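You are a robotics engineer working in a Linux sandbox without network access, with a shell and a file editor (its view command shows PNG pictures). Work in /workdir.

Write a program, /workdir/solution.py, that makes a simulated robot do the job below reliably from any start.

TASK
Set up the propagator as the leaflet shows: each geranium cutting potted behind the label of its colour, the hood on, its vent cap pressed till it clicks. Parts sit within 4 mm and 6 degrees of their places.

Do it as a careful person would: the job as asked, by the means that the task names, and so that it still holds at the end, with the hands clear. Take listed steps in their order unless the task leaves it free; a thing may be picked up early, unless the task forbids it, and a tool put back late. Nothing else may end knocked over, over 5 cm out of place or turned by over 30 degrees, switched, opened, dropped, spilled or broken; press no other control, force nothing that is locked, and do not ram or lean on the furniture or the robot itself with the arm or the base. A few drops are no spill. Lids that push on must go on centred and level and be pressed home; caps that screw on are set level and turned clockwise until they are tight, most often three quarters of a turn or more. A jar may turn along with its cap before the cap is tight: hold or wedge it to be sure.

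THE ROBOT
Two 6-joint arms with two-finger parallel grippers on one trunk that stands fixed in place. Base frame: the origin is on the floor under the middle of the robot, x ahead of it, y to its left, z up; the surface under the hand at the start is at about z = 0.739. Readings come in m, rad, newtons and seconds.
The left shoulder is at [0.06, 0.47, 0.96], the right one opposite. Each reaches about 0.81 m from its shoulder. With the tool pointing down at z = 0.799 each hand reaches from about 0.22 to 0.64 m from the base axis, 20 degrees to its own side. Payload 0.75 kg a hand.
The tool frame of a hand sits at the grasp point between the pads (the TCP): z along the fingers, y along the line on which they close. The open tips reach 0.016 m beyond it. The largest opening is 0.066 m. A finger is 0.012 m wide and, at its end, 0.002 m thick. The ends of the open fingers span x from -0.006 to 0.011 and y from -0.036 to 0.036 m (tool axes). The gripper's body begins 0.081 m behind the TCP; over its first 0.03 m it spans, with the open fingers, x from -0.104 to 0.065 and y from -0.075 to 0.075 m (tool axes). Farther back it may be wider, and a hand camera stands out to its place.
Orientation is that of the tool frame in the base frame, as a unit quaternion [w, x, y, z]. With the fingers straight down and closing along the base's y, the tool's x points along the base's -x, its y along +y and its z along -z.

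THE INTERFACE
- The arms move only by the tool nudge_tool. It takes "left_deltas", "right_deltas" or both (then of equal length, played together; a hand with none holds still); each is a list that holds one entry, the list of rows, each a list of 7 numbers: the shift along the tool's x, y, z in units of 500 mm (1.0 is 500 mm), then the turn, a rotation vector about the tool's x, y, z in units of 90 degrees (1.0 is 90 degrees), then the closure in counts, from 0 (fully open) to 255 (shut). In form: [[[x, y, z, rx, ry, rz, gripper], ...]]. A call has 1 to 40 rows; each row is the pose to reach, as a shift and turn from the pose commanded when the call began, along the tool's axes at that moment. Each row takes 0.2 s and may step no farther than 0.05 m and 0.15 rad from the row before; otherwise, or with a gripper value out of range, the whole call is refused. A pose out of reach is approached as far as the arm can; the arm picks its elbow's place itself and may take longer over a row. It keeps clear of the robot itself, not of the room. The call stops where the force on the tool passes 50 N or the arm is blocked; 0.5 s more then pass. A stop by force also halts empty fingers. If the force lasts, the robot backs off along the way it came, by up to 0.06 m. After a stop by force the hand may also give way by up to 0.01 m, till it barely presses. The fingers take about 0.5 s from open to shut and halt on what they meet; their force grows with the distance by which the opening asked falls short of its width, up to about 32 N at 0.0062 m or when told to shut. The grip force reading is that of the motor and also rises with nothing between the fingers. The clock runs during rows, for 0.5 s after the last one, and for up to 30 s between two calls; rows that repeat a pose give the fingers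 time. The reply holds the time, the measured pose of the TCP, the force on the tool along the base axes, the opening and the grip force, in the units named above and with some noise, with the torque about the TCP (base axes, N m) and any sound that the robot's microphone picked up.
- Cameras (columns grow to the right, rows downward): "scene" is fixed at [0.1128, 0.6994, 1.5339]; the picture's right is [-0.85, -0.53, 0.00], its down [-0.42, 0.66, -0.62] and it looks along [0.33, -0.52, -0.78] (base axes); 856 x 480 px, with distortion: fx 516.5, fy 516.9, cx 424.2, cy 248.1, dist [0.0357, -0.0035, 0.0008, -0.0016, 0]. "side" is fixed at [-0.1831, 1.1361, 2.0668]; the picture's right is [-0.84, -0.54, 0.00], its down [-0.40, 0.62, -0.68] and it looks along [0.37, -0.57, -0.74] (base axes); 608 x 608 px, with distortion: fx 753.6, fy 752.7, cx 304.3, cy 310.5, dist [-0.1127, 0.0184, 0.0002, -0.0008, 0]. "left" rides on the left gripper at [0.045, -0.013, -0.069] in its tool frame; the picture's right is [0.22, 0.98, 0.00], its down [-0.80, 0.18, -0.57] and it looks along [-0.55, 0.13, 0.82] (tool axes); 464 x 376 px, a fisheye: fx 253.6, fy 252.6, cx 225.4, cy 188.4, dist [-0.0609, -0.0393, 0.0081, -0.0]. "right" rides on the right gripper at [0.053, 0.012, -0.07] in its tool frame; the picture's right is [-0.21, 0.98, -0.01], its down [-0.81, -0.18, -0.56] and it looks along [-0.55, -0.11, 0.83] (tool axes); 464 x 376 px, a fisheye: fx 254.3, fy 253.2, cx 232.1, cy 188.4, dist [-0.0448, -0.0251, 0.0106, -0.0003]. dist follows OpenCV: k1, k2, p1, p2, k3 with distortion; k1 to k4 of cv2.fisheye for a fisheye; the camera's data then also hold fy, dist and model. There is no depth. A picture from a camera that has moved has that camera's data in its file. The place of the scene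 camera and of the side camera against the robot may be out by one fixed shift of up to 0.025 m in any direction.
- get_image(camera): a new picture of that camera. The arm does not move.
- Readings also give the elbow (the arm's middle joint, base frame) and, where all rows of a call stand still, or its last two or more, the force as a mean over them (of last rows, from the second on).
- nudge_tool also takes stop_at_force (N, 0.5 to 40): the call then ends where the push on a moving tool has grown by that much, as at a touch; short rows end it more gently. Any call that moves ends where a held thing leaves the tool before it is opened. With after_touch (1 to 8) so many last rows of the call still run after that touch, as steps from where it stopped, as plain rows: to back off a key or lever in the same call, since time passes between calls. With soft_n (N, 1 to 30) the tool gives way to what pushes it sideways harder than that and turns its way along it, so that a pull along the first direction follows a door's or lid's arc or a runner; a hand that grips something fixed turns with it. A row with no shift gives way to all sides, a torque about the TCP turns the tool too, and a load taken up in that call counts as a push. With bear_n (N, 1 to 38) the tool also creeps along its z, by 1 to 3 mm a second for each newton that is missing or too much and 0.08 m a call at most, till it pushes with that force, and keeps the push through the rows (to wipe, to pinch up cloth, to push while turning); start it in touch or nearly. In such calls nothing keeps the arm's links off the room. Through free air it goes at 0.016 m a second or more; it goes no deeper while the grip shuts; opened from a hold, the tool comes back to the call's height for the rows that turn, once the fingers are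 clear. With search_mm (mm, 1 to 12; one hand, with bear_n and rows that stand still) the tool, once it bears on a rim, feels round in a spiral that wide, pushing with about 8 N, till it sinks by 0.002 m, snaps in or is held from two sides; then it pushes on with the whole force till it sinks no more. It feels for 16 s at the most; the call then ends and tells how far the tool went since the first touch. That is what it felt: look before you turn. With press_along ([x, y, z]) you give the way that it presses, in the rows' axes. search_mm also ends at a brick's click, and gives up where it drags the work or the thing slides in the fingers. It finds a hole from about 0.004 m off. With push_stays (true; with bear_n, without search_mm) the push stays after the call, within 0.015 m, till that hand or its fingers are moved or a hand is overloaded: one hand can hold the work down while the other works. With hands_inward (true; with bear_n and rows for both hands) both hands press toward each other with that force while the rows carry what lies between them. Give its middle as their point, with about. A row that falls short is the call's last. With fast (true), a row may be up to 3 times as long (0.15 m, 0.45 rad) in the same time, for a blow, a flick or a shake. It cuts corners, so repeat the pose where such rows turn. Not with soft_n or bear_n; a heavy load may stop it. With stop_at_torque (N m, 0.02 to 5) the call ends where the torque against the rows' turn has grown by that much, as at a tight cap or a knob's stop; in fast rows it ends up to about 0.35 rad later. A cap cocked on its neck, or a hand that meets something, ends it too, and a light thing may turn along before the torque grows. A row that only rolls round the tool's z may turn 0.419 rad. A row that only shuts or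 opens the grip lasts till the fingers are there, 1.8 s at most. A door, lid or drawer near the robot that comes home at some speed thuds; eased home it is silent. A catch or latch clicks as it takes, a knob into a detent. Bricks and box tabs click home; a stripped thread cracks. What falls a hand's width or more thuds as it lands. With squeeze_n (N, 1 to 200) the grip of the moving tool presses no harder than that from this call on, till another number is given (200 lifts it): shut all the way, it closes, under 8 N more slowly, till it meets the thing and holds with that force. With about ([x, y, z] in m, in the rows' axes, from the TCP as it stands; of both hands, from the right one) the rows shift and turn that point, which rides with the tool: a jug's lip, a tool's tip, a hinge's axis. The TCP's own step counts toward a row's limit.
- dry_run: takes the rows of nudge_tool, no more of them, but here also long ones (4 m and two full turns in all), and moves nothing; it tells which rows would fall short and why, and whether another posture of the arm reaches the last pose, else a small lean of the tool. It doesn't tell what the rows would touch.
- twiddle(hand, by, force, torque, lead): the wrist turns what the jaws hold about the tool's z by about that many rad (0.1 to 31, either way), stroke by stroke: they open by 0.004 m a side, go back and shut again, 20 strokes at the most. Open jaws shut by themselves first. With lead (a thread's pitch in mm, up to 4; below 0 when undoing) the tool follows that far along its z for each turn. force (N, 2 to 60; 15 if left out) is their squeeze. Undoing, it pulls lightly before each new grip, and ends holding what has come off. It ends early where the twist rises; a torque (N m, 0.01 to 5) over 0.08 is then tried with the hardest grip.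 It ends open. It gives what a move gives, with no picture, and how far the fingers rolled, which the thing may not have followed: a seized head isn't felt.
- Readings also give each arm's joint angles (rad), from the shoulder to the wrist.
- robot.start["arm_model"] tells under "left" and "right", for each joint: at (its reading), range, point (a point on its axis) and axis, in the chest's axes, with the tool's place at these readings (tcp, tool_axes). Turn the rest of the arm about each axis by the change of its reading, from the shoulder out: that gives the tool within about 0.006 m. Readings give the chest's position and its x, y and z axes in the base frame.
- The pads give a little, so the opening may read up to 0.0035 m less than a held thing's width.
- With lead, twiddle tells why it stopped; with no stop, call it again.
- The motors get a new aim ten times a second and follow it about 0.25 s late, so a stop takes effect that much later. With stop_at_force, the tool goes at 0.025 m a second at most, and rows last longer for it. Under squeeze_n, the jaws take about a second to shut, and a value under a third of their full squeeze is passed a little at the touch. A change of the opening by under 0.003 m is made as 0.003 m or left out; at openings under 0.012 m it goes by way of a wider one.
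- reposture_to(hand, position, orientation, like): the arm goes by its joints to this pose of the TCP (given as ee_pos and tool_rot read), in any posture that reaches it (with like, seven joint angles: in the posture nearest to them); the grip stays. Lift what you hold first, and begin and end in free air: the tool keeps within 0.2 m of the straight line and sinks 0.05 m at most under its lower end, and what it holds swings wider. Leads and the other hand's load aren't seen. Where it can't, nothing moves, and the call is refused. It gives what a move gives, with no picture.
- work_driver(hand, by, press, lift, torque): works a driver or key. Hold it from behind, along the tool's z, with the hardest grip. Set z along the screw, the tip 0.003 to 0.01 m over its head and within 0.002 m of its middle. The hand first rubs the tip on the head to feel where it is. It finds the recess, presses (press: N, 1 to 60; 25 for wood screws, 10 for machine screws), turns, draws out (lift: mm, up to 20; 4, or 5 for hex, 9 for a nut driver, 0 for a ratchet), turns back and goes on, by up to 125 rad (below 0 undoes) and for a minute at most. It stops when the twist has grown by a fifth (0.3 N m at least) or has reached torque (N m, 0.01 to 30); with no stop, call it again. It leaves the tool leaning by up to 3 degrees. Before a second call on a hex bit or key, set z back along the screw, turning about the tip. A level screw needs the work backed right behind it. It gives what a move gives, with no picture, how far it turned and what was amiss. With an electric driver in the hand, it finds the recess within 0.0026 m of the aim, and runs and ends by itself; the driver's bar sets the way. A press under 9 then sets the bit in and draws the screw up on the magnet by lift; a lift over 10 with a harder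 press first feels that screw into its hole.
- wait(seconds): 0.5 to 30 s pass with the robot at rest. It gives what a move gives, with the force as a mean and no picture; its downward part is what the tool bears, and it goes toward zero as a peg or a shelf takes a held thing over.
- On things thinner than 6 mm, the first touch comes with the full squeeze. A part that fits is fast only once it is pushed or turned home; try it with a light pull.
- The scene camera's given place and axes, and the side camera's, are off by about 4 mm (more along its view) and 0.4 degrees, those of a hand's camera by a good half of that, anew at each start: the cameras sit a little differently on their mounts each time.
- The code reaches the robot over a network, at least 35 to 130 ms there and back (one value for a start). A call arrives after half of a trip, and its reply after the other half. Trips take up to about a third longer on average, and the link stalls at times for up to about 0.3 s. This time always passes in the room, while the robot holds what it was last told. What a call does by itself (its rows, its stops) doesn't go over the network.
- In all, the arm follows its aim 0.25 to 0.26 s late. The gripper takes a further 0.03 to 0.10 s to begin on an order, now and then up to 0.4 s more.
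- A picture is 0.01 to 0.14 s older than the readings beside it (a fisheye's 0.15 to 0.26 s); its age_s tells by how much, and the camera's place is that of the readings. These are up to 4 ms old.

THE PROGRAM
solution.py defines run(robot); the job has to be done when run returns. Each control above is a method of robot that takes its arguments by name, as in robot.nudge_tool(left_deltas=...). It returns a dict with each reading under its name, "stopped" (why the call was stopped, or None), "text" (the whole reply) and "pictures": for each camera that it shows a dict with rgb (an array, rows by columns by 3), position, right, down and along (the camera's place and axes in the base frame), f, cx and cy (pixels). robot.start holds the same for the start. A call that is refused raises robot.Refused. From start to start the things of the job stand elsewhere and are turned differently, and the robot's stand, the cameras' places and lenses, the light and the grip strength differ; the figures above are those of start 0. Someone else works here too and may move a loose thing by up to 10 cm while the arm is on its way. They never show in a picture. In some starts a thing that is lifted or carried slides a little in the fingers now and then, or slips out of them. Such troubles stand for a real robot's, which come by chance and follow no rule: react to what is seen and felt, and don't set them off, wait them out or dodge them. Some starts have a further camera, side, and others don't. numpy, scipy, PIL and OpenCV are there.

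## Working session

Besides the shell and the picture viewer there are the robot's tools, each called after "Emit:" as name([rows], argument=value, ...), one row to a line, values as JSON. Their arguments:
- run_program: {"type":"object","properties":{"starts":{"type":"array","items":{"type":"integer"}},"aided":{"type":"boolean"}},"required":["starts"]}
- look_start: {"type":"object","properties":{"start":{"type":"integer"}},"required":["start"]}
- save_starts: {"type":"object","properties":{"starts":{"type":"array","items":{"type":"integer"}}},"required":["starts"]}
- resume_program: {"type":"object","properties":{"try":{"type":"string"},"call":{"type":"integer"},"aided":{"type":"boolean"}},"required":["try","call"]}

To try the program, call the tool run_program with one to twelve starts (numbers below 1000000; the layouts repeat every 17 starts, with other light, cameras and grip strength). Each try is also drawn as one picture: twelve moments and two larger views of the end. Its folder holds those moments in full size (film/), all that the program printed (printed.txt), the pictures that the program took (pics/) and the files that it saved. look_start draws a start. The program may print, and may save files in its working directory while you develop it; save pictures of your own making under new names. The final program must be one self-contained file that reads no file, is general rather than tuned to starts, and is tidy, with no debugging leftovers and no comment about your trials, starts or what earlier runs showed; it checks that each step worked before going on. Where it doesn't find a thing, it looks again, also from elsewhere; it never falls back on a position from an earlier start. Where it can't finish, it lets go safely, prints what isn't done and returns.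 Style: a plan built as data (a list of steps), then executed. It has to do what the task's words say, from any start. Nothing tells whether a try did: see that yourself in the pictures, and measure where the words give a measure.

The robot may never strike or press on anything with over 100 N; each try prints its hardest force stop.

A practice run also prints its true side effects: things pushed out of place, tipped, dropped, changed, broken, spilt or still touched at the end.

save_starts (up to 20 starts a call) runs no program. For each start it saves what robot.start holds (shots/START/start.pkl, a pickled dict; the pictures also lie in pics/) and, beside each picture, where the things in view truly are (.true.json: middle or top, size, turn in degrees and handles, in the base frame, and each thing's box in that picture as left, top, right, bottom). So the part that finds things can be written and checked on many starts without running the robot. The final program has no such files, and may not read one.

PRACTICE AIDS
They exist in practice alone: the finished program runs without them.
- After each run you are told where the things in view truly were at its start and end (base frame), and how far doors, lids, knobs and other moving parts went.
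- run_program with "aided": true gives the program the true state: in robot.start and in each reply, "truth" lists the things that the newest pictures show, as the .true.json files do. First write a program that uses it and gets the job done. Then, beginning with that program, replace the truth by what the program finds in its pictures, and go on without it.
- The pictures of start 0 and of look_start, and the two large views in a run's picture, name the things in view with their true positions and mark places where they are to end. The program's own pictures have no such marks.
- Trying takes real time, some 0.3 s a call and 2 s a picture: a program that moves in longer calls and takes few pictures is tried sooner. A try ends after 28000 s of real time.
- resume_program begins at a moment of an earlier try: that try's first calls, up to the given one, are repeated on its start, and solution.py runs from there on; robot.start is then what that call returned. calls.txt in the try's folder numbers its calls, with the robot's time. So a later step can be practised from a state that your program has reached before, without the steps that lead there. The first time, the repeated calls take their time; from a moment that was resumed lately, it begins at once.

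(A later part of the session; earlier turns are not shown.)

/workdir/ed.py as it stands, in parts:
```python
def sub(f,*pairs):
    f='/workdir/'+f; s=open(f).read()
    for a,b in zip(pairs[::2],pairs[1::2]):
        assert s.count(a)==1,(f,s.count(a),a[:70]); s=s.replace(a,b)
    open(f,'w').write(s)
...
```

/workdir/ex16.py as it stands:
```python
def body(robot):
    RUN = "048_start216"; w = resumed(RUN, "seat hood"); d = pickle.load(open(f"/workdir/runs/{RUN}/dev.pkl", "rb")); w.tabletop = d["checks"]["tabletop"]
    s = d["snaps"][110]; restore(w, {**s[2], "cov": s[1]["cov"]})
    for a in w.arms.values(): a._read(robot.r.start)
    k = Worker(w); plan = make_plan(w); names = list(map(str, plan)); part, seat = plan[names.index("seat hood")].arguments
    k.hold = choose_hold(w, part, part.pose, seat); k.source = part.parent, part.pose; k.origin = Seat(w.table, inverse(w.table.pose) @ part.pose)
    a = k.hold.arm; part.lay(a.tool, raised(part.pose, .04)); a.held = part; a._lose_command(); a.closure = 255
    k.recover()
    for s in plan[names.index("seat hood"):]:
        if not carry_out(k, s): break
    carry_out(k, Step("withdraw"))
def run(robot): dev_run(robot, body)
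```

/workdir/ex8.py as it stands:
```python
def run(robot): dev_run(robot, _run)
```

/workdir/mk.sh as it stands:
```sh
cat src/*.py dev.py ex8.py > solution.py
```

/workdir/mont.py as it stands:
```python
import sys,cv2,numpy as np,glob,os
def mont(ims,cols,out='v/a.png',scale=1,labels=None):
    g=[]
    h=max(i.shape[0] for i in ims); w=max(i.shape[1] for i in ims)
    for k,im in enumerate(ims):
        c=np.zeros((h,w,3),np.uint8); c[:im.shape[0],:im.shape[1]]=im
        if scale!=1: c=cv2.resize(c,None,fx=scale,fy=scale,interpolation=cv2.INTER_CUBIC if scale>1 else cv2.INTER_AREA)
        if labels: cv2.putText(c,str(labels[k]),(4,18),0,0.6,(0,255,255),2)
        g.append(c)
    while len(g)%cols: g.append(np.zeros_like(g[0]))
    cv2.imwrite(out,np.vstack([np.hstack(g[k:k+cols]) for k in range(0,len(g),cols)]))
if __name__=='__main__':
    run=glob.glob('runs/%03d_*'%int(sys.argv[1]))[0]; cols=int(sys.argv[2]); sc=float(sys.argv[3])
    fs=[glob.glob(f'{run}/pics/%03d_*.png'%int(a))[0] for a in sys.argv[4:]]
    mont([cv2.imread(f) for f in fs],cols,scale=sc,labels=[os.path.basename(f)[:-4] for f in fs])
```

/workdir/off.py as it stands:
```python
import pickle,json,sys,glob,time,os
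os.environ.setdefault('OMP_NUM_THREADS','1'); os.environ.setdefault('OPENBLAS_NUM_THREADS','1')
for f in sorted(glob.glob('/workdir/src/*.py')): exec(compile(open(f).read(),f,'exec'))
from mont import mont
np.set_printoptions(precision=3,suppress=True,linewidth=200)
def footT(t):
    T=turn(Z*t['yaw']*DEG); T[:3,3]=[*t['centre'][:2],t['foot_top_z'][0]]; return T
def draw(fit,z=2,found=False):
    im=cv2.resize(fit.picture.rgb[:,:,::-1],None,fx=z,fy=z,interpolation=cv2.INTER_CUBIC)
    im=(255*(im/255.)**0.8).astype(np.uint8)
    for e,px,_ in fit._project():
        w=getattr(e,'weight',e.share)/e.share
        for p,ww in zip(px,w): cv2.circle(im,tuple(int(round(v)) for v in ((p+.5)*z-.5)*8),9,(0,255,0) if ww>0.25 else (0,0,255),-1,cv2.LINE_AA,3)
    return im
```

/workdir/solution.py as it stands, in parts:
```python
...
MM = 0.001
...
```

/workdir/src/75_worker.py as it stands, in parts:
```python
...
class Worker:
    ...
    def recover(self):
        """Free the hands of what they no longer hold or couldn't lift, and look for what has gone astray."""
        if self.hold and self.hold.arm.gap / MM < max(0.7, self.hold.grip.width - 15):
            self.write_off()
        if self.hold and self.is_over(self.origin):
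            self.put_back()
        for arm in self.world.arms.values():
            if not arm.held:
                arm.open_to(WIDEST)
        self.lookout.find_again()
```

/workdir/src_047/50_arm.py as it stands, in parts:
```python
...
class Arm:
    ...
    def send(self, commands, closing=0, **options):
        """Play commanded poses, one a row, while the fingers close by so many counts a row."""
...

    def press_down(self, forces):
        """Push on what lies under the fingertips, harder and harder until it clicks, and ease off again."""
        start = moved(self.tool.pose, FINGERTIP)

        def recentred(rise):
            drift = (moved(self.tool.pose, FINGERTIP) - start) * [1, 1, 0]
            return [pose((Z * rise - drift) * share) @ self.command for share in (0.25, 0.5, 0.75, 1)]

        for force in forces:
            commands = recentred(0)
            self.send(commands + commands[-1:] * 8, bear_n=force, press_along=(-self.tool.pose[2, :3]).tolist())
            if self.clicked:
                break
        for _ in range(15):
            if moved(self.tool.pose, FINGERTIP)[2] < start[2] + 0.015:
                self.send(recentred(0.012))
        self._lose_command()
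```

```bash
cd /workdir && python - <<'E'
from ed import *
sub('src/50_arm.py','''    def press_down(self, forces):
''','''    def settled_gap(self):
        """The opening once the fingers have had time to close."""
        self.send([self.command] * 4)
        return self.gap

    def press_down(self, forces):
''')
sub('src/75_worker.py','''self.hold.arm.gap / MM < max(0.7, self.hold.grip.width - 15)''','''self.hold.arm.settled_gap() / MM < max(0.7, self.hold.grip.width - 15)''')
E
cat src/*.py dev.py ex16.py > solution.py
```

```text
(no output)
```

Emit:
resume_program(try="048_start216", call=420, aided=true)

```text
start 216: the program ran to its end; ended at 897 s after 81 calls; force stops 0; side effects: none; picture: runs/054_start216/film.png
truly, at the start (base frame, m): propagator base middle [0.462, 0.284, 0.769], turned -93.0 degrees; pot grid middle [0.33, 0.271, 0.75], turned -90.0 degrees; clay pot middle [0.314, 0.502, 0.771], turned -50.0 degrees; red geranium cutting middle [0.431, 0.078, 0.795], turned -110.0 degrees; red plant label middle [0.513, 0.591, 0.781], turned 104.0 degrees; clay pot middle [0.325, 0.627, 0.771], turned -125.0 degrees; white geranium cutting middle [0.375, -0.056, 0.795], turned -69.0 degrees; white plant label middle [0.519, 0.556, 0.781], turned -84.0 degrees; clay pot middle [0.428, 0.509, 0.771], turned -71.0 degrees; pink geranium cutting middle [0.326, 0.095, 0.795], turned -103.0 degrees; pink plant label middle [0.557, 0.508, 0.781], turned 89.0 degrees; clay pot middle [0.419, 0.651, 0.771], turned -97.0 degrees; purple geranium cutting middle [0.509, -0.007, 0.795], turned -64.0 degrees; purple plant label middle [0.517, 0.662, 0.781], turned -80.0 degrees; clear hood middle [0.636, 0.318, 0.802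], turned -91.0 degrees; vent cap middle [0.642, 0.119, 0.755], turned -88.0 degrees
truly, at the end (base frame, m): propagator base middle [0.465, 0.277, 0.769], turned -93.0 degrees; pot grid middle [0.465, 0.276, 0.777], turned -92.0 degrees; clay pot middle [0.481, 0.374, 0.779], turned -22.0 degrees; red geranium cutting middle [0.481, 0.372, 0.806], turned 10.0 degrees; red plant label middle [0.433, 0.376, 0.784], turned 87.0 degrees; clay pot middle [0.472, 0.179, 0.779], turned 159.0 degrees; white geranium cutting middle [0.477, 0.307, 0.806], turned 48.0 degrees; white plant label middle [0.431, 0.311, 0.784], turned 88.0 degrees; clay pot middle [0.478, 0.309, 0.779], turned -43.0 degrees; pink geranium cutting middle [0.476, 0.245, 0.806], turned -123.0 degrees; pink plant label middle [0.428, 0.246, 0.784], turned -93.0 degrees; clay pot middle [0.475, 0.244, 0.779], turned -84.0 degrees; purple geranium cutting middle [0.473, 0.181, 0.806], turned 7.0 degrees; purple plant label middle [0.426, 0.179, 0.784], turned -93.0 degrees; clear hood middle [0.466, 0.276, 0.84], turned -93.0 degrees; vent cap middle [0.461, 0.19, 0.883], turned -77.0 degrees
```

```bash
cd /workdir && grep -h "ROUTE\|INSERT\|SEAT\|FIND\|SLIDE\|PRINT\|TEXT" runs/054_start216/log.txt | cut -c1-150
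```

```text
 13 774.0 FIND hood 9.00+0.65 err[ 2.5 -1.7  0. ] yaw0 tilt 3/4 of 9.00+0.65
 13 774.0 SEAT hood False [-2.1  2.4  6.1] 3 err[ 2.5 -1.7  0. ] yaw0 tilt 3/4
 13 774.0 ROUTE hood 0.1 ('left', 0, 0.0, False) 0s
 35 816.7 INSERT hood True [ 0.4 -1.2  1.1]
 39 820.9 SEAT hood True [ 0.5 -1.3  0.4] 1 err[ 1.8 -0.9  1.4] yaw1 tilt 1/0
 41 823.4 SEAT hood True [0.9 0.2 0. ] 0 err[ 1.5 -1.5  1. ] yaw0 tilt 0/0
 41 823.4 SEAT hood True [0.9 0.2 0. ] 0 err[ 1.5 -1.5  1. ] yaw0 tilt 0/0
 41 823.4 ROUTE cap 10.3 ('left', 34, 0.0, False) 0s
 62 864.5 INSERT cap True [0.8 1.5 1.5]
 66 868.9 SEAT cap True [0.6 0.6 0.7] 0 err[ 3.  -1.3  0.2] yaw0 tilt 0/0
 72 883.7    TEXT nudge_tool heard: snap
```

```bash
cd /workdir; sh mk.sh
```

```text
(no output)
```

Emit:
run_program(starts=[221,222,223,224,225,226,227,228], aided=true)

```text
start 221: the program ran to its end; ended at 978 s after 523 calls; force stops 0; side effects: none; picture: runs/055_start221/film.png
truly, at the start (base frame, m): propagator base middle [0.521, 0.179, 0.761], turned -89.0 degrees; pot grid middle [0.385, 0.17, 0.743], turned -91.0 degrees; clay pot middle [0.334, 0.381, 0.764], turned -134.0 degrees; red geranium cutting middle [0.476, -0.03, 0.787], turned -19.0 degrees; red plant label middle [0.62, 0.561, 0.774], turned 104.0 degrees; clay pot middle [0.301, 0.502, 0.764], turned 80.0 degrees; white geranium cutting middle [0.393, -0.042, 0.787], turned -107.0 degrees; white plant label middle [0.614, 0.422, 0.774], turned 94.0 degrees; clay pot middle [0.456, 0.371, 0.764], turned -86.0 degrees; pink geranium cutting middle [0.405, -0.129, 0.787], turned -169.0 degrees; pink plant label middle [0.594, 0.471, 0.774], turned 94.0 degrees; clay pot middle [0.46, 0.485, 0.764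], turned 160.0 degrees; purple geranium cutting middle [0.467, -0.141, 0.787], turned -83.0 degrees; purple plant label middle [0.592, 0.518, 0.774], turned 99.0 degrees; clear hood middle [0.677, 0.097, 0.794], turned -92.0 degrees; vent cap middle [0.609, -0.155, 0.748], turned -110.0 degrees
truly, at the end (base frame, m): propagator base middle [0.511, 0.178, 0.761], turned -91.0 degrees; pot grid middle [0.512, 0.178, 0.77], turned -91.0 degrees; clay pot middle [0.521, 0.081, 0.771], turned -104.0 degrees; red geranium cutting middle [0.524, 0.273, 0.798], turned -38.0 degrees; red plant label middle [0.479, 0.276, 0.776], turned 89.0 degrees; clay pot middle [0.522, 0.146, 0.771], turned 95.0 degrees; white geranium cutting middle [0.523, 0.212, 0.798], turned -117.0 degrees; white plant label middle [0.478, 0.21, 0.776], turned -91.0 degrees; clay pot middle [0.525, 0.274, 0.771], turned -76.0 degrees; pink geranium cutting middle [0.523, 0.146, 0.798], turned -93.0 degrees; pink plant label middle [0.476, 0.147, 0.776], turned 89.0 degrees; clay pot middle [0.524, 0.21, 0.771], turned 114.0 degrees; purple geranium cutting middle [0.522, 0.079, 0.798], turned -129.0 degrees; purple plant label middle [0.476, 0.082, 0.776], turned 89.0 degrees; clear hood middle [0.51, 0.179, 0.832], turned -91.0 degrees; vent cap middle [0.508, 0.094, 0.874], turned -66.0 degrees

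start 222: the program ran to its end; ended at 1097 s after 559 calls; force stops 0; side effects: none; picture: runs/055_start222/film.png
truly, at the start (base frame, m): propagator base middle [0.487, 0.141, 0.773], turned -90.0 degrees; pot grid middle [0.352, 0.152, 0.753], turned -92.0 degrees; clay pot middle [0.358, 0.352, 0.775], turned -127.0 degrees; red geranium cutting middle [0.442, -0.067, 0.8], turned -118.0 degrees; red plant label middle [0.563, 0.482, 0.785], turned 73.0 degrees; clay pot middle [0.292, 0.507, 0.775], turned -98.0 degrees; white geranium cutting middle [0.356, -0.171, 0.8], turned -126.0 degrees; white plant label middle [0.532, 0.39, 0.785], turned 93.0 degrees; clay pot middle [0.456, 0.342, 0.775], turned -71.0 degrees; pink geranium cutting middle [0.362, -0.034, 0.8], turned -134.0 degrees; pink plant label middle [0.564, 0.428, 0.785], turned 82.0 degrees; clay pot middle [0.396, 0.481, 0.775], turned -118.0 degrees; purple geranium cutting middle [0.472, -0.187, 0.8], turned -43.0 degrees; purple plant label middle [0.531, 0.343, 0.785], turned 88.0 degrees; clear hood middle [0.65, 0.07, 0.807], turned -83.0 degrees; vent cap middle [0.601, -0.119, 0.758], turned -98.0 degrees
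truly, at the end (base frame, m): propagator base middle [0.48, 0.147, 0.773], turned -91.0 degrees; pot grid middle [0.48, 0.146, 0.781], turned -91.0 degrees; clay pot middle [0.492, 0.112, 0.783], turned 174.0 degrees; red geranium cutting middle [0.495, 0.245, 0.812], turned 32.0 degrees; red plant label middle [0.443, 0.248, 0.788], turned -91.0 degrees; clay pot middle [0.493, 0.18, 0.783], turned -143.0 degrees; white geranium cutting middle [0.491, 0.18, 0.812], turned 13.0 degrees; white plant label middle [0.442, 0.181, 0.788], turned 89.0 degrees; clay pot middle [0.493, 0.248, 0.783], turned 35.0 degrees; pink geranium cutting middle [0.494, 0.112, 0.812], turned -141.0 degrees; pink plant label middle [0.442, 0.113, 0.788], turned -91.0 degrees; clay pot middle [0.491, 0.044, 0.783], turned 33.0 degrees; purple geranium cutting middle [0.492, 0.044, 0.812], turned -72.0 degrees; purple plant label middle [0.441, 0.045, 0.788], turned 89.0 degrees; clear hood middle [0.481, 0.148, 0.847], turned -90.0 degrees; vent cap middle [0.48, 0.058, 0.891], turned -37.0 degrees

start 223: the program ran to its end; ended at 1159 s after 626 calls; force stops 0; side effects: cut pot2 was dropped, not set down; picture: runs/055_start223/film.png
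truly, at the start (base frame, m): propagator base middle [0.464, 0.041, 0.754], turned -107.0 degrees; pot grid middle [0.318, 0.101, 0.736], turned 88.0 degrees; clay pot middle [0.323, 0.297, 0.756], turned -73.0 degrees; red geranium cutting middle [0.358, -0.245, 0.779], turned -78.0 degrees; red plant label middle [0.52, 0.389, 0.767], turned 125.0 degrees; clay pot middle [0.33, 0.394, 0.756], turned -100.0 degrees; white geranium cutting middle [0.407, -0.303, 0.779], turned -90.0 degrees; white plant label middle [0.532, 0.357, 0.767], turned 115.0 degrees; clay pot middle [0.439, 0.252, 0.756], turned -93.0 degrees; pink geranium cutting middle [0.45, -0.211, 0.779], turned -113.0 degrees; pink plant label middle [0.574, 0.324, 0.767], turned 101.0 degrees; clay pot middle [0.414, 0.328, 0.756], turned -80.0 degrees; purple geranium cutting middle [0.327, -0.085, 0.779], turned -99.0 degrees; purple plant label middle [0.586, 0.269, 0.767], turned 113.0 degrees; clear hood middle [0.616, 0.019, 0.786], turned -101.0 degrees; vent cap middle [0.536, -0.202, 0.741], turned -103.0 degrees
truly, at the end (base frame, m): propagator base middle [0.449, 0.037, 0.754], turned -110.0 degrees; pot grid middle [0.449, 0.037, 0.762], turned -110.0 degrees; clay pot middle [0.448, 0.003, 0.764], turned 54.0 degrees; red geranium cutting middle [0.495, 0.123, 0.79], turned 79.0 degrees; red plant label middle [0.449, 0.139, 0.769], turned -110.0 degrees; clay pot middle [0.492, 0.123, 0.764], turned 25.0 degrees; white geranium cutting middle [0.47, 0.065, 0.79], turned -108.0 degrees; white plant label middle [0.427, 0.079, 0.769], turned 70.0 degrees; clay pot middle [0.47, 0.063, 0.764], turned -99.0 degrees; pink geranium cutting middle [0.449, 0.003, 0.79], turned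 -57.0 degrees; pink plant label middle [0.406, 0.019, 0.769], turned 70.0 degrees; clay pot middle [0.426, -0.056, 0.764], turned -65.0 degrees; purple geranium cutting middle [0.428, -0.057, 0.79], turned -87.0 degrees; purple plant label middle [0.385, -0.041, 0.769], turned 70.0 degrees; clear hood middle [0.447, 0.036, 0.823], turned -110.0 degrees; vent cap middle [0.418, -0.042, 0.865], turned -78.0 degrees

start 224: the program ran to its end; ended at 982 s after 536 calls; force stops 0; side effects: none; picture: runs/055_start224/film.png
truly, at the start (base frame, m): propagator base middle [0.501, 0.128, 0.769], turned -86.0 degrees; pot grid middle [0.356, 0.111, 0.75], turned -91.0 degrees; clay pot middle [0.33, 0.309, 0.772], turned -77.0 degrees; red geranium cutting middle [0.485, -0.154, 0.795], turned -123.0 degrees; red plant label middle [0.605, 0.401, 0.782], turned -133.0 degrees; clay pot middle [0.325, 0.464, 0.772], turned -55.0 degrees; white geranium cutting middle [0.424, -0.177, 0.795], turned -61.0 degrees; white plant label middle [0.535, 0.327, 0.782], turned 51.0 degrees; clay pot middle [0.459, 0.365, 0.772], turned -165.0 degrees; pink geranium cutting middle [0.434, -0.094, 0.795], turned -73.0 degrees; pink plant label middle [0.556, 0.372, 0.782], turned -123.0 degrees; clay pot middle [0.43, 0.452, 0.772], turned -85.0 degrees; purple geranium cutting middle [0.344, -0.085, 0.795], turned -105.0 degrees; purple plant label middle [0.627, 0.437, 0.782], turned 62.0 degrees; clear hood middle [0.652, 0.111, 0.802], turned -86.0 degrees; vent cap middle [0.632, -0.142, 0.755], turned -84.0 degrees
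truly, at the end (base frame, m): propagator base middle [0.5, 0.13, 0.769], turned -86.0 degrees; pot grid middle [0.501, 0.129, 0.778], turned -86.0 degrees; clay pot middle [0.51, 0.164, 0.779], turned -132.0 degrees; red geranium cutting middle [0.506, 0.234, 0.807], turned 173.0 degrees; red plant label middle [0.458, 0.227, 0.784], turned 94.0 degrees; clay pot middle [0.505, 0.23, 0.779], turned -96.0 degrees; white geranium cutting middle [0.513, 0.163, 0.807], turned 145.0 degrees; white plant label middle [0.464, 0.159, 0.784], turned -86.0 degrees; clay pot middle [0.519, 0.032, 0.779], turned -146.0 degrees; pink geranium cutting middle [0.514, 0.098, 0.807], turned 26.0 degrees; pink plant label middle [0.467, 0.095, 0.784], turned 94.0 degrees; clay pot middle [0.515, 0.098, 0.779], turned -79.0 degrees; purple geranium cutting middle [0.521, 0.032, 0.807], turned -68.0 degrees; purple plant label middle [0.472, 0.029, 0.784], turned -86.0 degrees; clear hood middle [0.501, 0.13, 0.841], turned -86.0 degrees; vent cap middle [0.507, 0.042, 0.885], turned -70.0 degrees

start 225: the program ran to its end; ended at 1024 s after 536 calls; force stops 0; side effects: none; picture: runs/055_start225/film.png
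truly, at the start (base frame, m): propagator base middle [0.498, 0.326, 0.77], turned -90.0 degrees; pot grid middle [0.343, 0.315, 0.751], turned -80.0 degrees; clay pot middle [0.319, 0.504, 0.773], turned -102.0 degrees; red geranium cutting middle [0.331, -0.015, 0.797], turned -77.0 degrees; red plant label middle [0.506, 0.606, 0.783], turned 116.0 degrees; clay pot middle [0.36, 0.658, 0.773], turned -126.0 degrees; white geranium cutting middle [0.311, 0.111, 0.797], turned -89.0 degrees; white plant label middle [0.476, 0.71, 0.783], turned -66.0 degrees; clay pot middle [0.389, 0.531, 0.773], turned -64.0 degrees; pink geranium cutting middle [0.501, -0.02, 0.797], turned -75.0 degrees; pink plant label middle [0.538, 0.594, 0.783], turned -59.0 degrees; clay pot middle [0.433, 0.6, 0.773], turned -79.0 degrees; purple geranium cutting middle [0.447, 0.103, 0.797], turned 85.0 degrees; purple plant label middle [0.511, 0.667, 0.783], turned 101.0 degrees; clear hood middle [0.643, 0.279, 0.804], turned -87.0 degrees; vent cap middle [0.623, 0.06, 0.756], turned -81.0 degrees
truly, at the end (base frame, m): propagator base middle [0.494, 0.327, 0.77], turned -91.0 degrees; pot grid middle [0.495, 0.328, 0.779], turned -91.0 degrees; clay pot middle [0.506, 0.294, 0.781], turned -177.0 degrees; red geranium cutting middle [0.506, 0.427, 0.809], turned -65.0 degrees; red plant label middle [0.461, 0.43, 0.786], turned 89.0 degrees; clay pot middle [0.508, 0.429, 0.781], turned -109.0 degrees; white geranium cutting middle [0.507, 0.363, 0.809], turned -114.0 degrees; white plant label middle [0.459, 0.364, 0.786], turned -91.0 degrees; clay pot middle [0.507, 0.362, 0.781], turned -17.0 degrees; pink geranium cutting middle [0.506, 0.295, 0.809], turned 19.0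 degrees; pink plant label middle [0.458, 0.294, 0.786], turned -91.0 degrees; clay pot middle [0.505, 0.225, 0.781], turned -138.0 degrees; purple geranium cutting middle [0.503, 0.228, 0.809], turned 58.0 degrees; purple plant label middle [0.457, 0.226, 0.786], turned 89.0 degrees; clear hood middle [0.493, 0.328, 0.844], turned -91.0 degrees; vent cap middle [0.492, 0.239, 0.889], turned -81.0 degrees

start 226: the program ran to its end; ended at 954 s after 509 calls; force stops 0; side effects: none; picture: runs/055_start226/film.png
truly, at the start (base frame, m): propagator base middle [0.487, 0.284, 0.768], turned -88.0 degrees; pot grid middle [0.322, 0.308, 0.75], turned -88.0 degrees; clay pot middle [0.279, 0.504, 0.771], turned -72.0 degrees; red geranium cutting middle [0.509, 0.084, 0.794], turned -85.0 degrees; red plant label middle [0.643, 0.616, 0.78], turned -86.0 degrees; clay pot middle [0.261, 0.619, 0.771], turned -59.0 degrees; white geranium cutting middle [0.295, 0.108, 0.794], turned -36.0 degrees; white plant label middle [0.637, 0.559, 0.78], turned -94.0 degrees; clay pot middle [0.438, 0.483, 0.771], turned -105.0 degrees; pink geranium cutting middle [0.333, -0.028, 0.794], turned -130.0 degrees; pink plant label middle [0.637, 0.521, 0.78], turned -81.0 degrees; clay pot middle [0.372, 0.581, 0.771], turned -121.0 degrees; purple geranium cutting middle [0.502, 0.006, 0.794], turned -120.0 degrees; purple plant label middle [0.643, 0.697, 0.78], turned -81.0 degrees; clear hood middle [0.641, 0.293, 0.801], turned -77.0 degrees; vent cap middle [0.58, 0.117, 0.755], turned 37.0 degrees
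truly, at the end (base frame, m): propagator base middle [0.485, 0.279, 0.768], turned -88.0 degrees; pot grid middle [0.484, 0.28, 0.776], turned -88.0 degrees; clay pot middle [0.499, 0.183, 0.778], turned -174.0 degrees; red geranium cutting middle [0.489, 0.377, 0.805], turned -97.0 degrees; red plant label middle [0.446, 0.376, 0.783], turned -88.0 degrees; clay pot middle [0.493, 0.377, 0.778], turned -24.0 degrees; white geranium cutting middle [0.493, 0.314, 0.805], turned -57.0 degrees; white plant label middle [0.449, 0.311, 0.783], turned -88.0 degrees; clay pot middle [0.495, 0.313, 0.778], turned 3.0 degrees; pink geranium cutting middle [0.496, 0.25, 0.805], turned -4.0 degrees; pink plant label middle [0.451, 0.246, 0.783], turned 92.0 degrees; clay pot middle [0.497, 0.248, 0.778], turned -90.0 degrees; purple geranium cutting middle [0.5, 0.185, 0.805], turned -24.0 degrees; purple plant label middle [0.453, 0.182, 0.783], turned 92.0 degrees; clear hood middle [0.484, 0.28, 0.839], turned -88.0 degrees; vent cap middle [0.487, 0.195, 0.881], turned -171.0 degrees

start 227: the program ran to its end; ended at 917 s after 511 calls; force stops 0; side effects: none; picture: runs/055_start227/film.png
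truly, at the start (base frame, m): propagator base middle [0.47, 0.285, 0.759], turned -75.0 degrees; pot grid middle [0.337, 0.275, 0.74], turned 102.0 degrees; clay pot middle [0.337, 0.467, 0.762], turned -82.0 degrees; red geranium cutting middle [0.473, 0.032, 0.786], turned -52.0 degrees; red plant label middle [0.551, 0.568, 0.772], turned 81.0 degrees; clay pot middle [0.302, 0.648, 0.762], turned -80.0 degrees; white geranium cutting middle [0.367, 0.056, 0.786], turned -60.0 degrees; white plant label middle [0.495, 0.483, 0.772], turned -113.0 degrees; clay pot middle [0.423, 0.485, 0.762], turned -82.0 degrees; pink geranium cutting middle [0.378, -0.063, 0.786], turned -99.0 degrees; pink plant label middle [0.535, 0.524, 0.772], turned -98.0 degrees; clay pot middle [0.409, 0.609, 0.762], turned -103.0 degrees; purple geranium cutting middle [0.43, -0.025, 0.786], turned 119.0 degrees; purple plant label middle [0.55, 0.623, 0.772], turned -106.0 degrees; clear hood middle [0.651, 0.223, 0.793], turned -75.0 degrees; vent cap middle [0.566, 0.036, 0.745], turned -113.0 degrees
truly, at the end (base frame, m): propagator base middle [0.469, 0.283, 0.759], turned -75.0 degrees; pot grid middle [0.47, 0.282, 0.768], turned -75.0 degrees; clay pot middle [0.49, 0.253, 0.77], turned -113.0 degrees; red geranium cutting middle [0.458, 0.386, 0.798], turned 166.0 degrees; red plant label middle [0.409, 0.371, 0.775], turned 105.0 degrees; clay pot middle [0.473, 0.318, 0.77], turned -47.0 degrees; white geranium cutting middle [0.471, 0.318, 0.798], turned -62.0 degrees; white plant label middle [0.427, 0.306, 0.775], turned 105.0 degrees; clay pot middle [0.456, 0.384, 0.77], turned 25.0 degrees; pink geranium cutting middle [0.488, 0.255, 0.798], turned -10.0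 degrees; pink plant label middle [0.443, 0.241, 0.775], turned 104.0 degrees; clay pot middle [0.506, 0.189, 0.77], turned -150.0 degrees; purple geranium cutting middle [0.506, 0.188, 0.798], turned -153.0 degrees; purple plant label middle [0.461, 0.175, 0.775], turned 105.0 degrees; clear hood middle [0.468, 0.284, 0.832], turned -75.0 degrees; vent cap middle [0.491, 0.198, 0.876], turned -142.0 degrees

start 228: the program ran to its end; ended at 3586 s after 1472 calls; force stops 8, the hardest at 63 N; side effects: cut label1 is still touched; picture: runs/055_start228/film.png
truly, at the start (base frame, m): propagator base middle [0.525, 0.184, 0.766], turned -98.0 degrees; pot grid middle [0.37, 0.246, 0.748], turned -95.0 degrees; clay pot middle [0.394, 0.457, 0.769], turned -109.0 degrees; red geranium cutting middle [0.437, -0.033, 0.792], turned -91.0 degrees; red plant label middle [0.623, 0.457, 0.778], turned 99.0 degrees; clay pot middle [0.413, 0.548, 0.769], turned -86.0 degrees; white geranium cutting middle [0.317, -0.089, 0.792], turned -104.0 degrees; white plant label middle [0.652, 0.425, 0.778], turned 103.0 degrees; clay pot middle [0.475, 0.412, 0.769], turned -104.0 degrees; pink geranium cutting middle [0.335, 0.0, 0.792], turned 158.0 degrees; pink plant label middle [0.645, 0.566, 0.778], turned 103.0 degrees; clay pot middle [0.5, 0.526, 0.769], turned -83.0 degrees; purple geranium cutting middle [0.486, -0.103, 0.792], turned -68.0 degrees; purple plant label middle [0.623, 0.508, 0.778], turned 97.0 degrees; clear hood middle [0.676, 0.164, 0.799], turned -104.0 degrees; vent cap middle [0.519, -0.005, 0.752], turned -93.0 degrees
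truly, at the end (base frame, m): propagator base middle [0.555, 0.162, 0.766], turned -118.0 degrees; pot grid middle [0.555, 0.162, 0.774], turned -118.0 degrees; clay pot middle [0.579, 0.185, 0.776], turned -133.0 degrees; red geranium cutting middle [0.607, 0.242, 0.804], turned -103.0 degrees; red plant label middle [0.571, 0.263, 0.781], turned -118.0 degrees; clay pot middle [0.519, 0.069, 0.776], turned -103.0 degrees; white geranium cutting middle [0.579, 0.187, 0.804], turned -120.0 degrees; white plant label middle [0.528, 0.439, 0.824], turned -55.0 degrees; clay pot middle [0.61, 0.243, 0.776], turned -163.0 degrees; pink geranium cutting middle [0.547, 0.127, 0.804], turned 123.0 degrees; pink plant label middle [0.508, 0.151, 0.781], turned -118.0 degrees; clay pot middle [0.549, 0.128, 0.776], turned 17.0 degrees; purple geranium cutting middle [0.52, 0.071, 0.804], turned -22.0 degrees; purple plant label middle [0.623, 0.508, 0.778], turned 97.0 degrees; clear hood middle [0.695, 0.156, 0.799], turned -112.0 degrees; label rest middle [0.636, 0.493, 0.755], turned -86.0 degrees
```

```bash
cd /workdir; cp -r src src_055; grep -h "ROUTE.*label\|INSERT.*label\|SWIV\|FIND\|SLIDE\|PRINT" runs/055_start228/log.txt | awk '$1>250' | cut -c1-130 | head -50; echo; grep -h "ROUTE.*pot\|INSERT.*pot\|SEAT.*pot\|SLIDE\|PRINT" runs/055_start223/log.txt | awk '$1<260' | cut -c1-130
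```

```text
271 497.3 ROUTE pink label 11.8 ('left', 7, 0.4, False) 0s
299 554.2 INSERT pink label True [0.6 0.4 1.5]
306 565.2 ROUTE red label 6.9 ('left', 7, 0.0, False) 0s
336 622.2 INSERT red label True [-0.5  0.4  1.1]
343 632.7 ROUTE white label 10.9 ('left', 28, 0.0, False) 0s
377 720.5 INSERT white label False [ 1.7  1.9 27.4]
379 722.2 SWIVEL white label 4
415 834.4 INSERT white label False [ 3.1  1.1 26. ]
417 836.0 SWIVEL white label 0
417 836.0 SLIDE white label [5 6 1] tilt 5 left 21
419 839.8 SLIDE white label [ -1  12 -18] tilt 13 left 20
421 842.2 SLIDE white label [ -1  12 -17] tilt 13 left 20
423 844.9 SLIDE white label [ -1  11 -17] tilt 13 left 20
472 1036.6 INSERT white label False [ 3.4  1.3 23.2]
474 1038.4 SWIVEL white label 4
474 1038.4 SLIDE white label [ 1 31  4] tilt 1 left 27
476 1041.1 SLIDE white label [ 1 26 10] tilt 2 left 28
478 1043.5 SLIDE white label [ 1 26  9] tilt 1 left 28
485 1062.7 INSERT white label False [ 2.1  3.2 25.4]
487 1064.3 SWIVEL white label 12
487 1064.3 SLIDE white label [ 1 27  3] tilt 13 left 19
489 1067.7 SLIDE white label [ 1 21  0] tilt 9 left 21
491 1069.8 SLIDE white label [ 2 20  1] tilt 9 left 20
509 1136.0 INSERT white label False [ 2.6  2.3 32.3]
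511 1137.7 SWIVEL white label 8
511 1137.7 SLIDE white label [ 2 19 -4] tilt 22 left 18
513 1142.7 SLIDE white label [ 0 17 -6] tilt 43 left 18
531 1207.4 INSERT white label False [ 1.8  2.5 27.6]
532 1209.2 PRINT seat white label: the white label doesn't go into its place
544 1229.0 FIND base 0.53+0.92 err[ 2.8 -2.   1.1] yaw0 tilt 0/0 of 0.53+0.92 0.46+0.80
549 1242.6 SWIVEL white label 0
549 1242.6 SLIDE white label [ 1 21 -1] tilt 30 left 19
551 1245.8 SLIDE white label [ 2 20  5] tilt 21 left 20
557 1260.6 INSERT white label False [ 1.1  4.2 22.7]
559 1262.5 SWIVEL white label -8
559 1262.5 SLIDE white label [ 0 16 -1] tilt 33 left 19
561 1266.2 SLIDE white label [ 1 18 -6] tilt 38 left 20
578 1318.3 INSERT white label False [ 2.5  1.2 26.1]
580 1320.2 SWIVEL white label 4
580 1320.2 SLIDE white label [ 1 24  1] tilt 26 left 24
582 1324.7 SLIDE white label [ 1 24 -6] tilt 38 left 25
600 1382.8 INSERT white label False [-1.5  2.4 25.8]
602 1384.6 SWIVEL white label 8
602 1384.6 SLIDE white label [ 2 26  2] tilt 27 left 24
604 1387.5 SLIDE white label [ 1 23  8] tilt 21 left 24
610 1402.8 INSERT white label False [-0.2  3.3 25.2]
612 1404.7 SWIVEL white label 0
612 1404.7 SLIDE white label [ 1 21  1] tilt 34 left 21
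614 1408.0 SLIDE white label [ 2 20  6] tilt 21 left 23
616 1410.7 SLIDE white label [ 6 23  5] tilt 20 left 26

 80 162.3 ROUTE purple pot 6.0 ('left', 28, 0.0, False) 0s
100 197.8 INSERT purple pot True [-0.5  0.2  1. ]
104 202.7 SEAT purple pot True [0.4 0.4 0.1] 0 err[4.1 1.4 1.4] yaw0 tilt 0/0
104 202.7 ROUTE pink pot 3.5 ('left', 21, 0.0, False) 0s
124 236.8 INSERT pink pot True [-1.7 -0.8  0.2]
128 241.7 SEAT pink pot True [-0.6 -0.   0.9] 1 err[5.9 1.1 2.2] yaw0 tilt 1/0
128 241.7 ROUTE white pot 2.3 ('left', 21, 0.0, False) 0s
148 277.8 INSERT white pot True [-0.5 -2.3 -0.1]
152 282.6 SEAT white pot True [ 0.9 -1.3  0.4] 0 err[4.  0.6 1.6] yaw0 tilt 0/0
152 282.6 ROUTE red pot 1.4 ('left', 14, 0.0, False) 0s
172 316.6 INSERT red pot True [-2.1 -0.8  0.6]
176 321.4 SEAT red pot True [-0.8  0.3  1.1] 1 err[5.1 1.2 2.3] yaw0 tilt 1/0
194 363.6 SLIDE red cutting [5 0 2] tilt 0 left 5
```

```bash
cd /workdir && awk '$1>=352 && $1<=423' runs/055_start228/log.txt | cut -c1-135 | sed 's/  */ /g' | awk 'NR<=36 || NR>70' | head -62
```

```text
352 643.9 move l [657.7 419.6 53.3] miss [ 0.3 -0.7 1.1 0.2 -0.2 -0.2] F [-14.9 -0.2 1.8]
353 651.9 shut gap 1.6
354 654.8 move l [664.5 418.7 94.1] miss [ 0. -1.3 -1.4 -0.1 -0.1 -0.5] F [ 6.1 0. -3.3]
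355 654.8 look#97 l white label n1 0.39 err[ 2.8 -4.1 2.3] yaw-0 tilt 0/0
355 654.8 look#97 l white label n1 0.31 err[ 2.8 -4.1 2.3] yaw-0 tilt 0/0
356 657.8 move l [664.5 417.3 199. ] miss [-2.8 0.8 19.2 0.4 -1.6 0.4] F [-6.7 0.2 -1.7]
357 661.5 move l [495.4 215. 121.5] miss [-0.7 0.5 -4.1 0.3 0.7 0.2] F [1.8 0. 3.6]
358 661.5 look#98 l base n6 0.88 err[ 2.4 -2.9 1.2] yaw0 tilt 0/0
358 661.5 look#98 l white label n1 0.75 err[ 3. -4.1 1.5] yaw-1 tilt 1/1
359 664.2 move l [493.7 207.1 89.5] miss [-1.7 -0. -2.3 -0.4 0.1 0. ] F [-2.6 1.5 1. ]
360 664.2 look#99 l base n3 0.97 err[ 2.4 -2.5 1.2] yaw0 tilt 0/0
360 664.2 look#99 l white label n1 0.70 err[ 2.9 -3.9 3.5] yaw-1 tilt 15/13
361 668.1 move l [494.8 207.8 75.7] miss [ 0.9 -1. 7.8 -0.7 -0.5 0.3] F [ 1.2 0.6 15.9]
362 671.0 move l [493. 209.1 75.4] miss [ 1. -2.2 8.1 -1. -1.1 0.1] F [-3.8 2.7 11.2]
363 674.0 move l [492.2 210.3 75.1] miss [ 1.7 -3.5 9.4 -1.3 -1.1 0.1] F [-4.5 1.2 10.7]
364 677.5 move l [491.6 211.6 74.7] miss [ 2.5 -4.1 9.8 -1.4 -1.3 0.3] F [-6.4 2.1 9.8]
365 680.9 move l [490.7 212.4 74.6] miss [ 3.1 -4.4 9.9 -1.4 -1.2 0.4] F [-7.2 2.5 9.2]
366 684.3 move l [489.8 212.8 74.5] miss [ 3.7 -5.4 9.9 -1.5 -1.6 0.1] F [-1.2 -0.8 12.5]
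367 688.0 move l [489.8 213.5 74.3] miss [ 2.1 -4.8 9. -1.3 -1.1 -0.1] F [ 3.2 -2.5 11. ]
368 691.0 move l [491.4 213. 74.4] miss [ 2.4 -4.2 9.1 -1.3 -0.9 0.6] F [-0.1 0.1 15.9]
369 694.2 move l [490.6 212.7 74.5] miss [ 3. -4.6 9. -1.5 -1.1 0.4] F [-0.4 -0.9 10.9]
370 697.7 move l [489.4 213.1 74.4] miss [ 3.4 -4.4 9.3 -1.5 -1.4 0.3] F [-1.1 -0.9 11.5]
371 701.1 move l [488.7 213.1 74.5] miss [ 3.4 -3.4 9.5 -1.5 -1.5 0.3] F [-4.6 0.3 9.9]
372 704.1 move l [490.4 212.2 74.7] miss [ 2.2 -2.2 9.2 -1.2 -1.1 0.5] F [-5.9 1.7 7.9]
373 707.2 move l [491.9 211. 74.9] miss [ 0.8 -1.6 8.8 -1.2 -0.8 0.2] F [-6.8 3.3 11.7]
374 710.0 move l [491.9 208.4 75.6] miss [ 1.9 0.6 8. -1. -0.9 0.5] F [-6.7 3.9 9.8]
375 713.0 move l [491.3 207.6 74.1] miss [ 3. 0.8 9.9 -0.7 -1.2 0.2] F [-3.3 3.4 11. ]
376 716.3 move l [490.5 209.5 74. ] miss [ 4.3 0.8 9.7 -0.8 -1.3 0.4] F [-0.3 1.8 11.2]
377 720.5 move l [490.4 217.5 72.2] miss [ 5.2 -0.8 11.9 -0.8 -1.7 0.6] F [ 1.3 0.5 13.6]
377 720.5 INSERT white label False [ 1.7 1.9 27.4]
378 722.2 move l [494.7 217.8 120.7] miss [ -4.1 1.1 -11.1 0.1 1. 0.1] F [-0.6 0.6 -5. ]
379 722.2 look#100 l base n5 0.93 err[ 2.7 -4. 1.2] yaw0 tilt 0/0
379 722.2 SWIVEL white label 4
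379 722.2 look#100 l white label n1 0.89 err[ 2.4 -5.4 3.8] yaw-1 tilt 2/2
380 725.2 move l [498.1 224.4 89.2] miss [ 2.4 -0.2 4.1 0.2 -0.6 -0. ] F [ 0.9 -0.1 2.8]
381 725.2 look#101 l base n7 0.91 err[ 2.7 -4.2 1.1] yaw0 tilt 0/0
421 842.2 SLIDE white label [ -1 12 -17] tilt 13 left 20
422 844.9 move l [493.3 235.4 60.8] miss [ 8.5 -3.2 23.5 -1.5 -1.8 0.8] F [-0.5 3.5 23.4]
423 844.9 look#105 l base n5 0.77 err[ 2.5 -1.7 1. ] yaw0 tilt 0/0
423 844.9 look#105 l white label n1 0.07 err[ 3.5 -15. 18. ] yaw2 tilt 14/13
423 844.9 look#105 l white label n0 None err[ 3.5 -15. 18. ] yaw2 tilt 14/13
423 844.9 SLIDE white label [ -1 11 -17] tilt 13 left 20
```

```bash
cd /workdir && awk '$1>=381 && $1<=421' runs/055_start228/log.txt | cut -c1-125 | sed 's/  */ /g' | grep -v "base n" | awk '!/move/ || NR%3==0'; cat m2.py | head -12; python see.py 055_start228 3 1 98 99 100 101 102 103
```

```text
381 725.2 look#101 l white label n1 0.36 err[ 2.8 -5.5 3.4] yaw-1 tilt 13/16
381 725.2 look#101 l white label n1 0.75 err[-0.4 -3.8 7.6] yaw-2 tilt 12/16
383 732.7 move l [501.2 221.7 66.7] miss [ 6.2 -0.9 17.7 -1.1 -1.2 0.7] F [-8.7 4.9 16.9]
389 751.5 move l [493.8 226. 63.6] miss [10.2 -3.6 20.3 -2. -2. 1. ] F [ 0. 0.6 18.5]
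395 771.1 move l [493.8 226.1 63.5] miss [11.3 -2.3 20.9 -1.8 -2.1 1.2] F [ 5.9 1.4 19.2]
401 790.7 move l [493.9 225.8 63.8] miss [11.5 -2.2 20.7 -1.8 -2.2 1.2] F [ 2.4 1.5 17.3]
407 810.1 move l [493.8 226.1 63.6] miss [11. -2.3 20.7 -1.8 -2.2 1.1] F [ 0.8 -0.3 15.6]
413 828.3 move l [494.4 233.3 65.7] miss [ 8. -7.1 18.9 -2.1 -1.7 0.7] F [ 6.8 -2.8 17.5]
415 834.4 INSERT white label False [ 3.1 1.1 26. ]
416 836.0 move l [500.6 221.5 121.9] miss [ 1.4 0.6 -3.1 0. 0.4 -0. ] F [-0.9 -0.7 -4.6]
417 836.0 SWIVEL white label 0
417 836.0 look#102 l white label n1 0.37 err[-1.3 -9.5 0.8] yaw-2 tilt 1/5
417 836.0 look#102 l white label n1 0.88 err[ 3.4 -17.3 17.5] yaw2 tilt 5/5
417 836.0 SLIDE white label [5 6 1] tilt 5 left 21
419 839.8 look#103 l white label n1 0.71 err[ 3.6 -15.3 18.5] yaw1 tilt 14/13
419 839.8 SLIDE white label [ -1 12 -18] tilt 13 left 20
421 842.2 look#104 l white label n1 0.38 err[ 3.6 -15.8 18. ] yaw1 tilt 14/13
421 842.2 look#104 l white label n0 None err[ 3.6 -15.8 18. ] yaw1 tilt 14/13
421 842.2 SLIDE white label [ -1 12 -17] tilt 13 left 20
import sys,glob,os,cv2
from mont import mont
run='runs/'+sys.argv[1]; cols=int(sys.argv[2]); sc=float(sys.argv[3])
fs=[glob.glob(f'{run}/pics/%03d_*.png'%int(a))[0] for a in sys.argv[4:]]
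mont([cv2.imread(f) for f in fs],cols,scale=sc,labels=[os.path.basename(f)[:-4] for f in fs])
```

View /workdir/v/a.png

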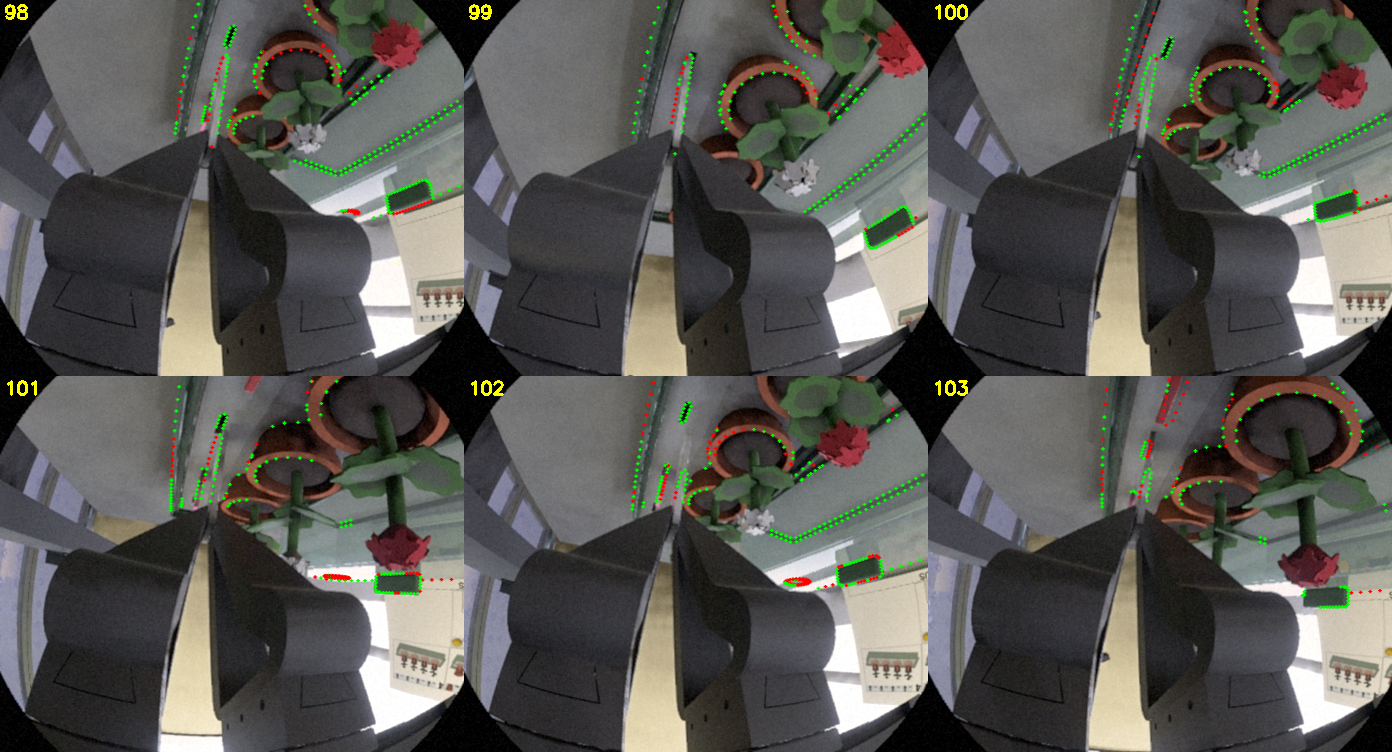

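```bash
cd /workdir && grep -h "ROUTE\|INSERT.*False\|SEAT.*False\|SLIDE\|PRINT\|TEXT\|FIND" runs/055_start223/log.txt | awk '$1>176' | cut -c1-120; sh -c 'python hist.py 055_start223 "clay pot" 2>&1 | tail -30' | cut -c1-150; cat hist.py
```

```text
194 363.6 SLIDE red cutting [5 0 2] tilt 0 left 5
200 370.9 ROUTE red cutting 1.2 ('left', 14, 0.0, False) 0s
226 415.0 ROUTE white cutting 8.9 ('right', 40, 0.0, False) 0s
251 459.5 ROUTE pink cutting 4.2 ('right', 28, 0.0, False) 0s
274 496.4 ROUTE purple cutting 1.3 ('right', 14, 0.0, False) 0s
297 532.5 ROUTE white label 7.0 ('left', 21, 0.0, False) 0s
331 590.8 ROUTE red label 5.5 ('left', 0, 0.0, False) 0s
367 649.9 ROUTE pink label 6.5 ('left', 21, 0.0, False) 0s
402 726.4 INSERT pink label False [-1.9  0.5 26.5]
404 727.9 SLIDE pink label [ 2 -2 -2] tilt 0 left 4
424 762.1 ROUTE purple label 7.3 ('left', 28, 0.0, False) 0s
439 785.0 SLIDE purple label [ 3  0 -1] tilt 0 left 4
462 831.1 ROUTE cap 5.1 ('right', 14, 0.0, False) 0s
468 839.6 ROUTE hood 35.3 ('left', 55, 0.0, False) 3s
492 894.7 INSERT hood False [-0.8  1.5  3.3]
508 925.7 ROUTE cap 2.0 ('right', 21, 0.0, False) 0s
544 1002.1    TEXT nudge_tool heard: snap
554 1013.4 PRINT press cap: the base is not where it was
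565 1030.7 FIND base 0.43+0.52 err[ 5.3 -0.5  0.9] yaw0 tilt 0/0 of 0.43+0.52 0.39+0.51 0.33+0.28 0.31+0.26 0.27+0.25 0.
574 1056.8 FIND cap 9.00+0.94 err[ 5.6 -0.1  0.3] yaw0 tilt 0/0 of 9.00+0.94
589 1083.2 PRINT press cap: the base is not where it was
600 1100.1 FIND base 0.43+0.52 err[ 4.9 -0.7  0.9] yaw-0 tilt 0/0 of 0.43+0.52 0.35+0.53 0.33+0.40 0.29+0.26 0.27+0.43 0
609 1126.4 FIND cap 9.00+1.00 err[ 4.9  0.5 -0.2] yaw0 tilt 1/0 of 9.00+1.00
626 1158.7 PRINT The propagator is set up.
1 0.323 0.297 0.756 -73.0 0 | 1 0.33 0.394 0.756 -100.0 0 | 1 0.439 0.252 0.756 -93.0 0 | 1 0.414 0.328 0.756 -80.0 0 | 2 0.323 0.297 0.756 -73.0 0 | 
import pickle,sys,glob,numpy as np
d=pickle.load(open(glob.glob(f'/workdir/runs/{sys.argv[1]}*')[0]+'/dev.pkl','rb')); last=None
lo,hi=(int(sys.argv[3]),int(sys.argv[4])) if len(sys.argv)>3 else (0,1e9)
for i,c in enumerate(d['calls']):
    for t in c[2].get('truth') or []:
        if all(w in t['name'] for w in sys.argv[2].split()) and lo<=i+1<=hi:
            k=(*t['centre'],t['yaw'],t['tilt'])
            if k!=last: print(i+1,*k,end=' | ')
            last=k
print()
```

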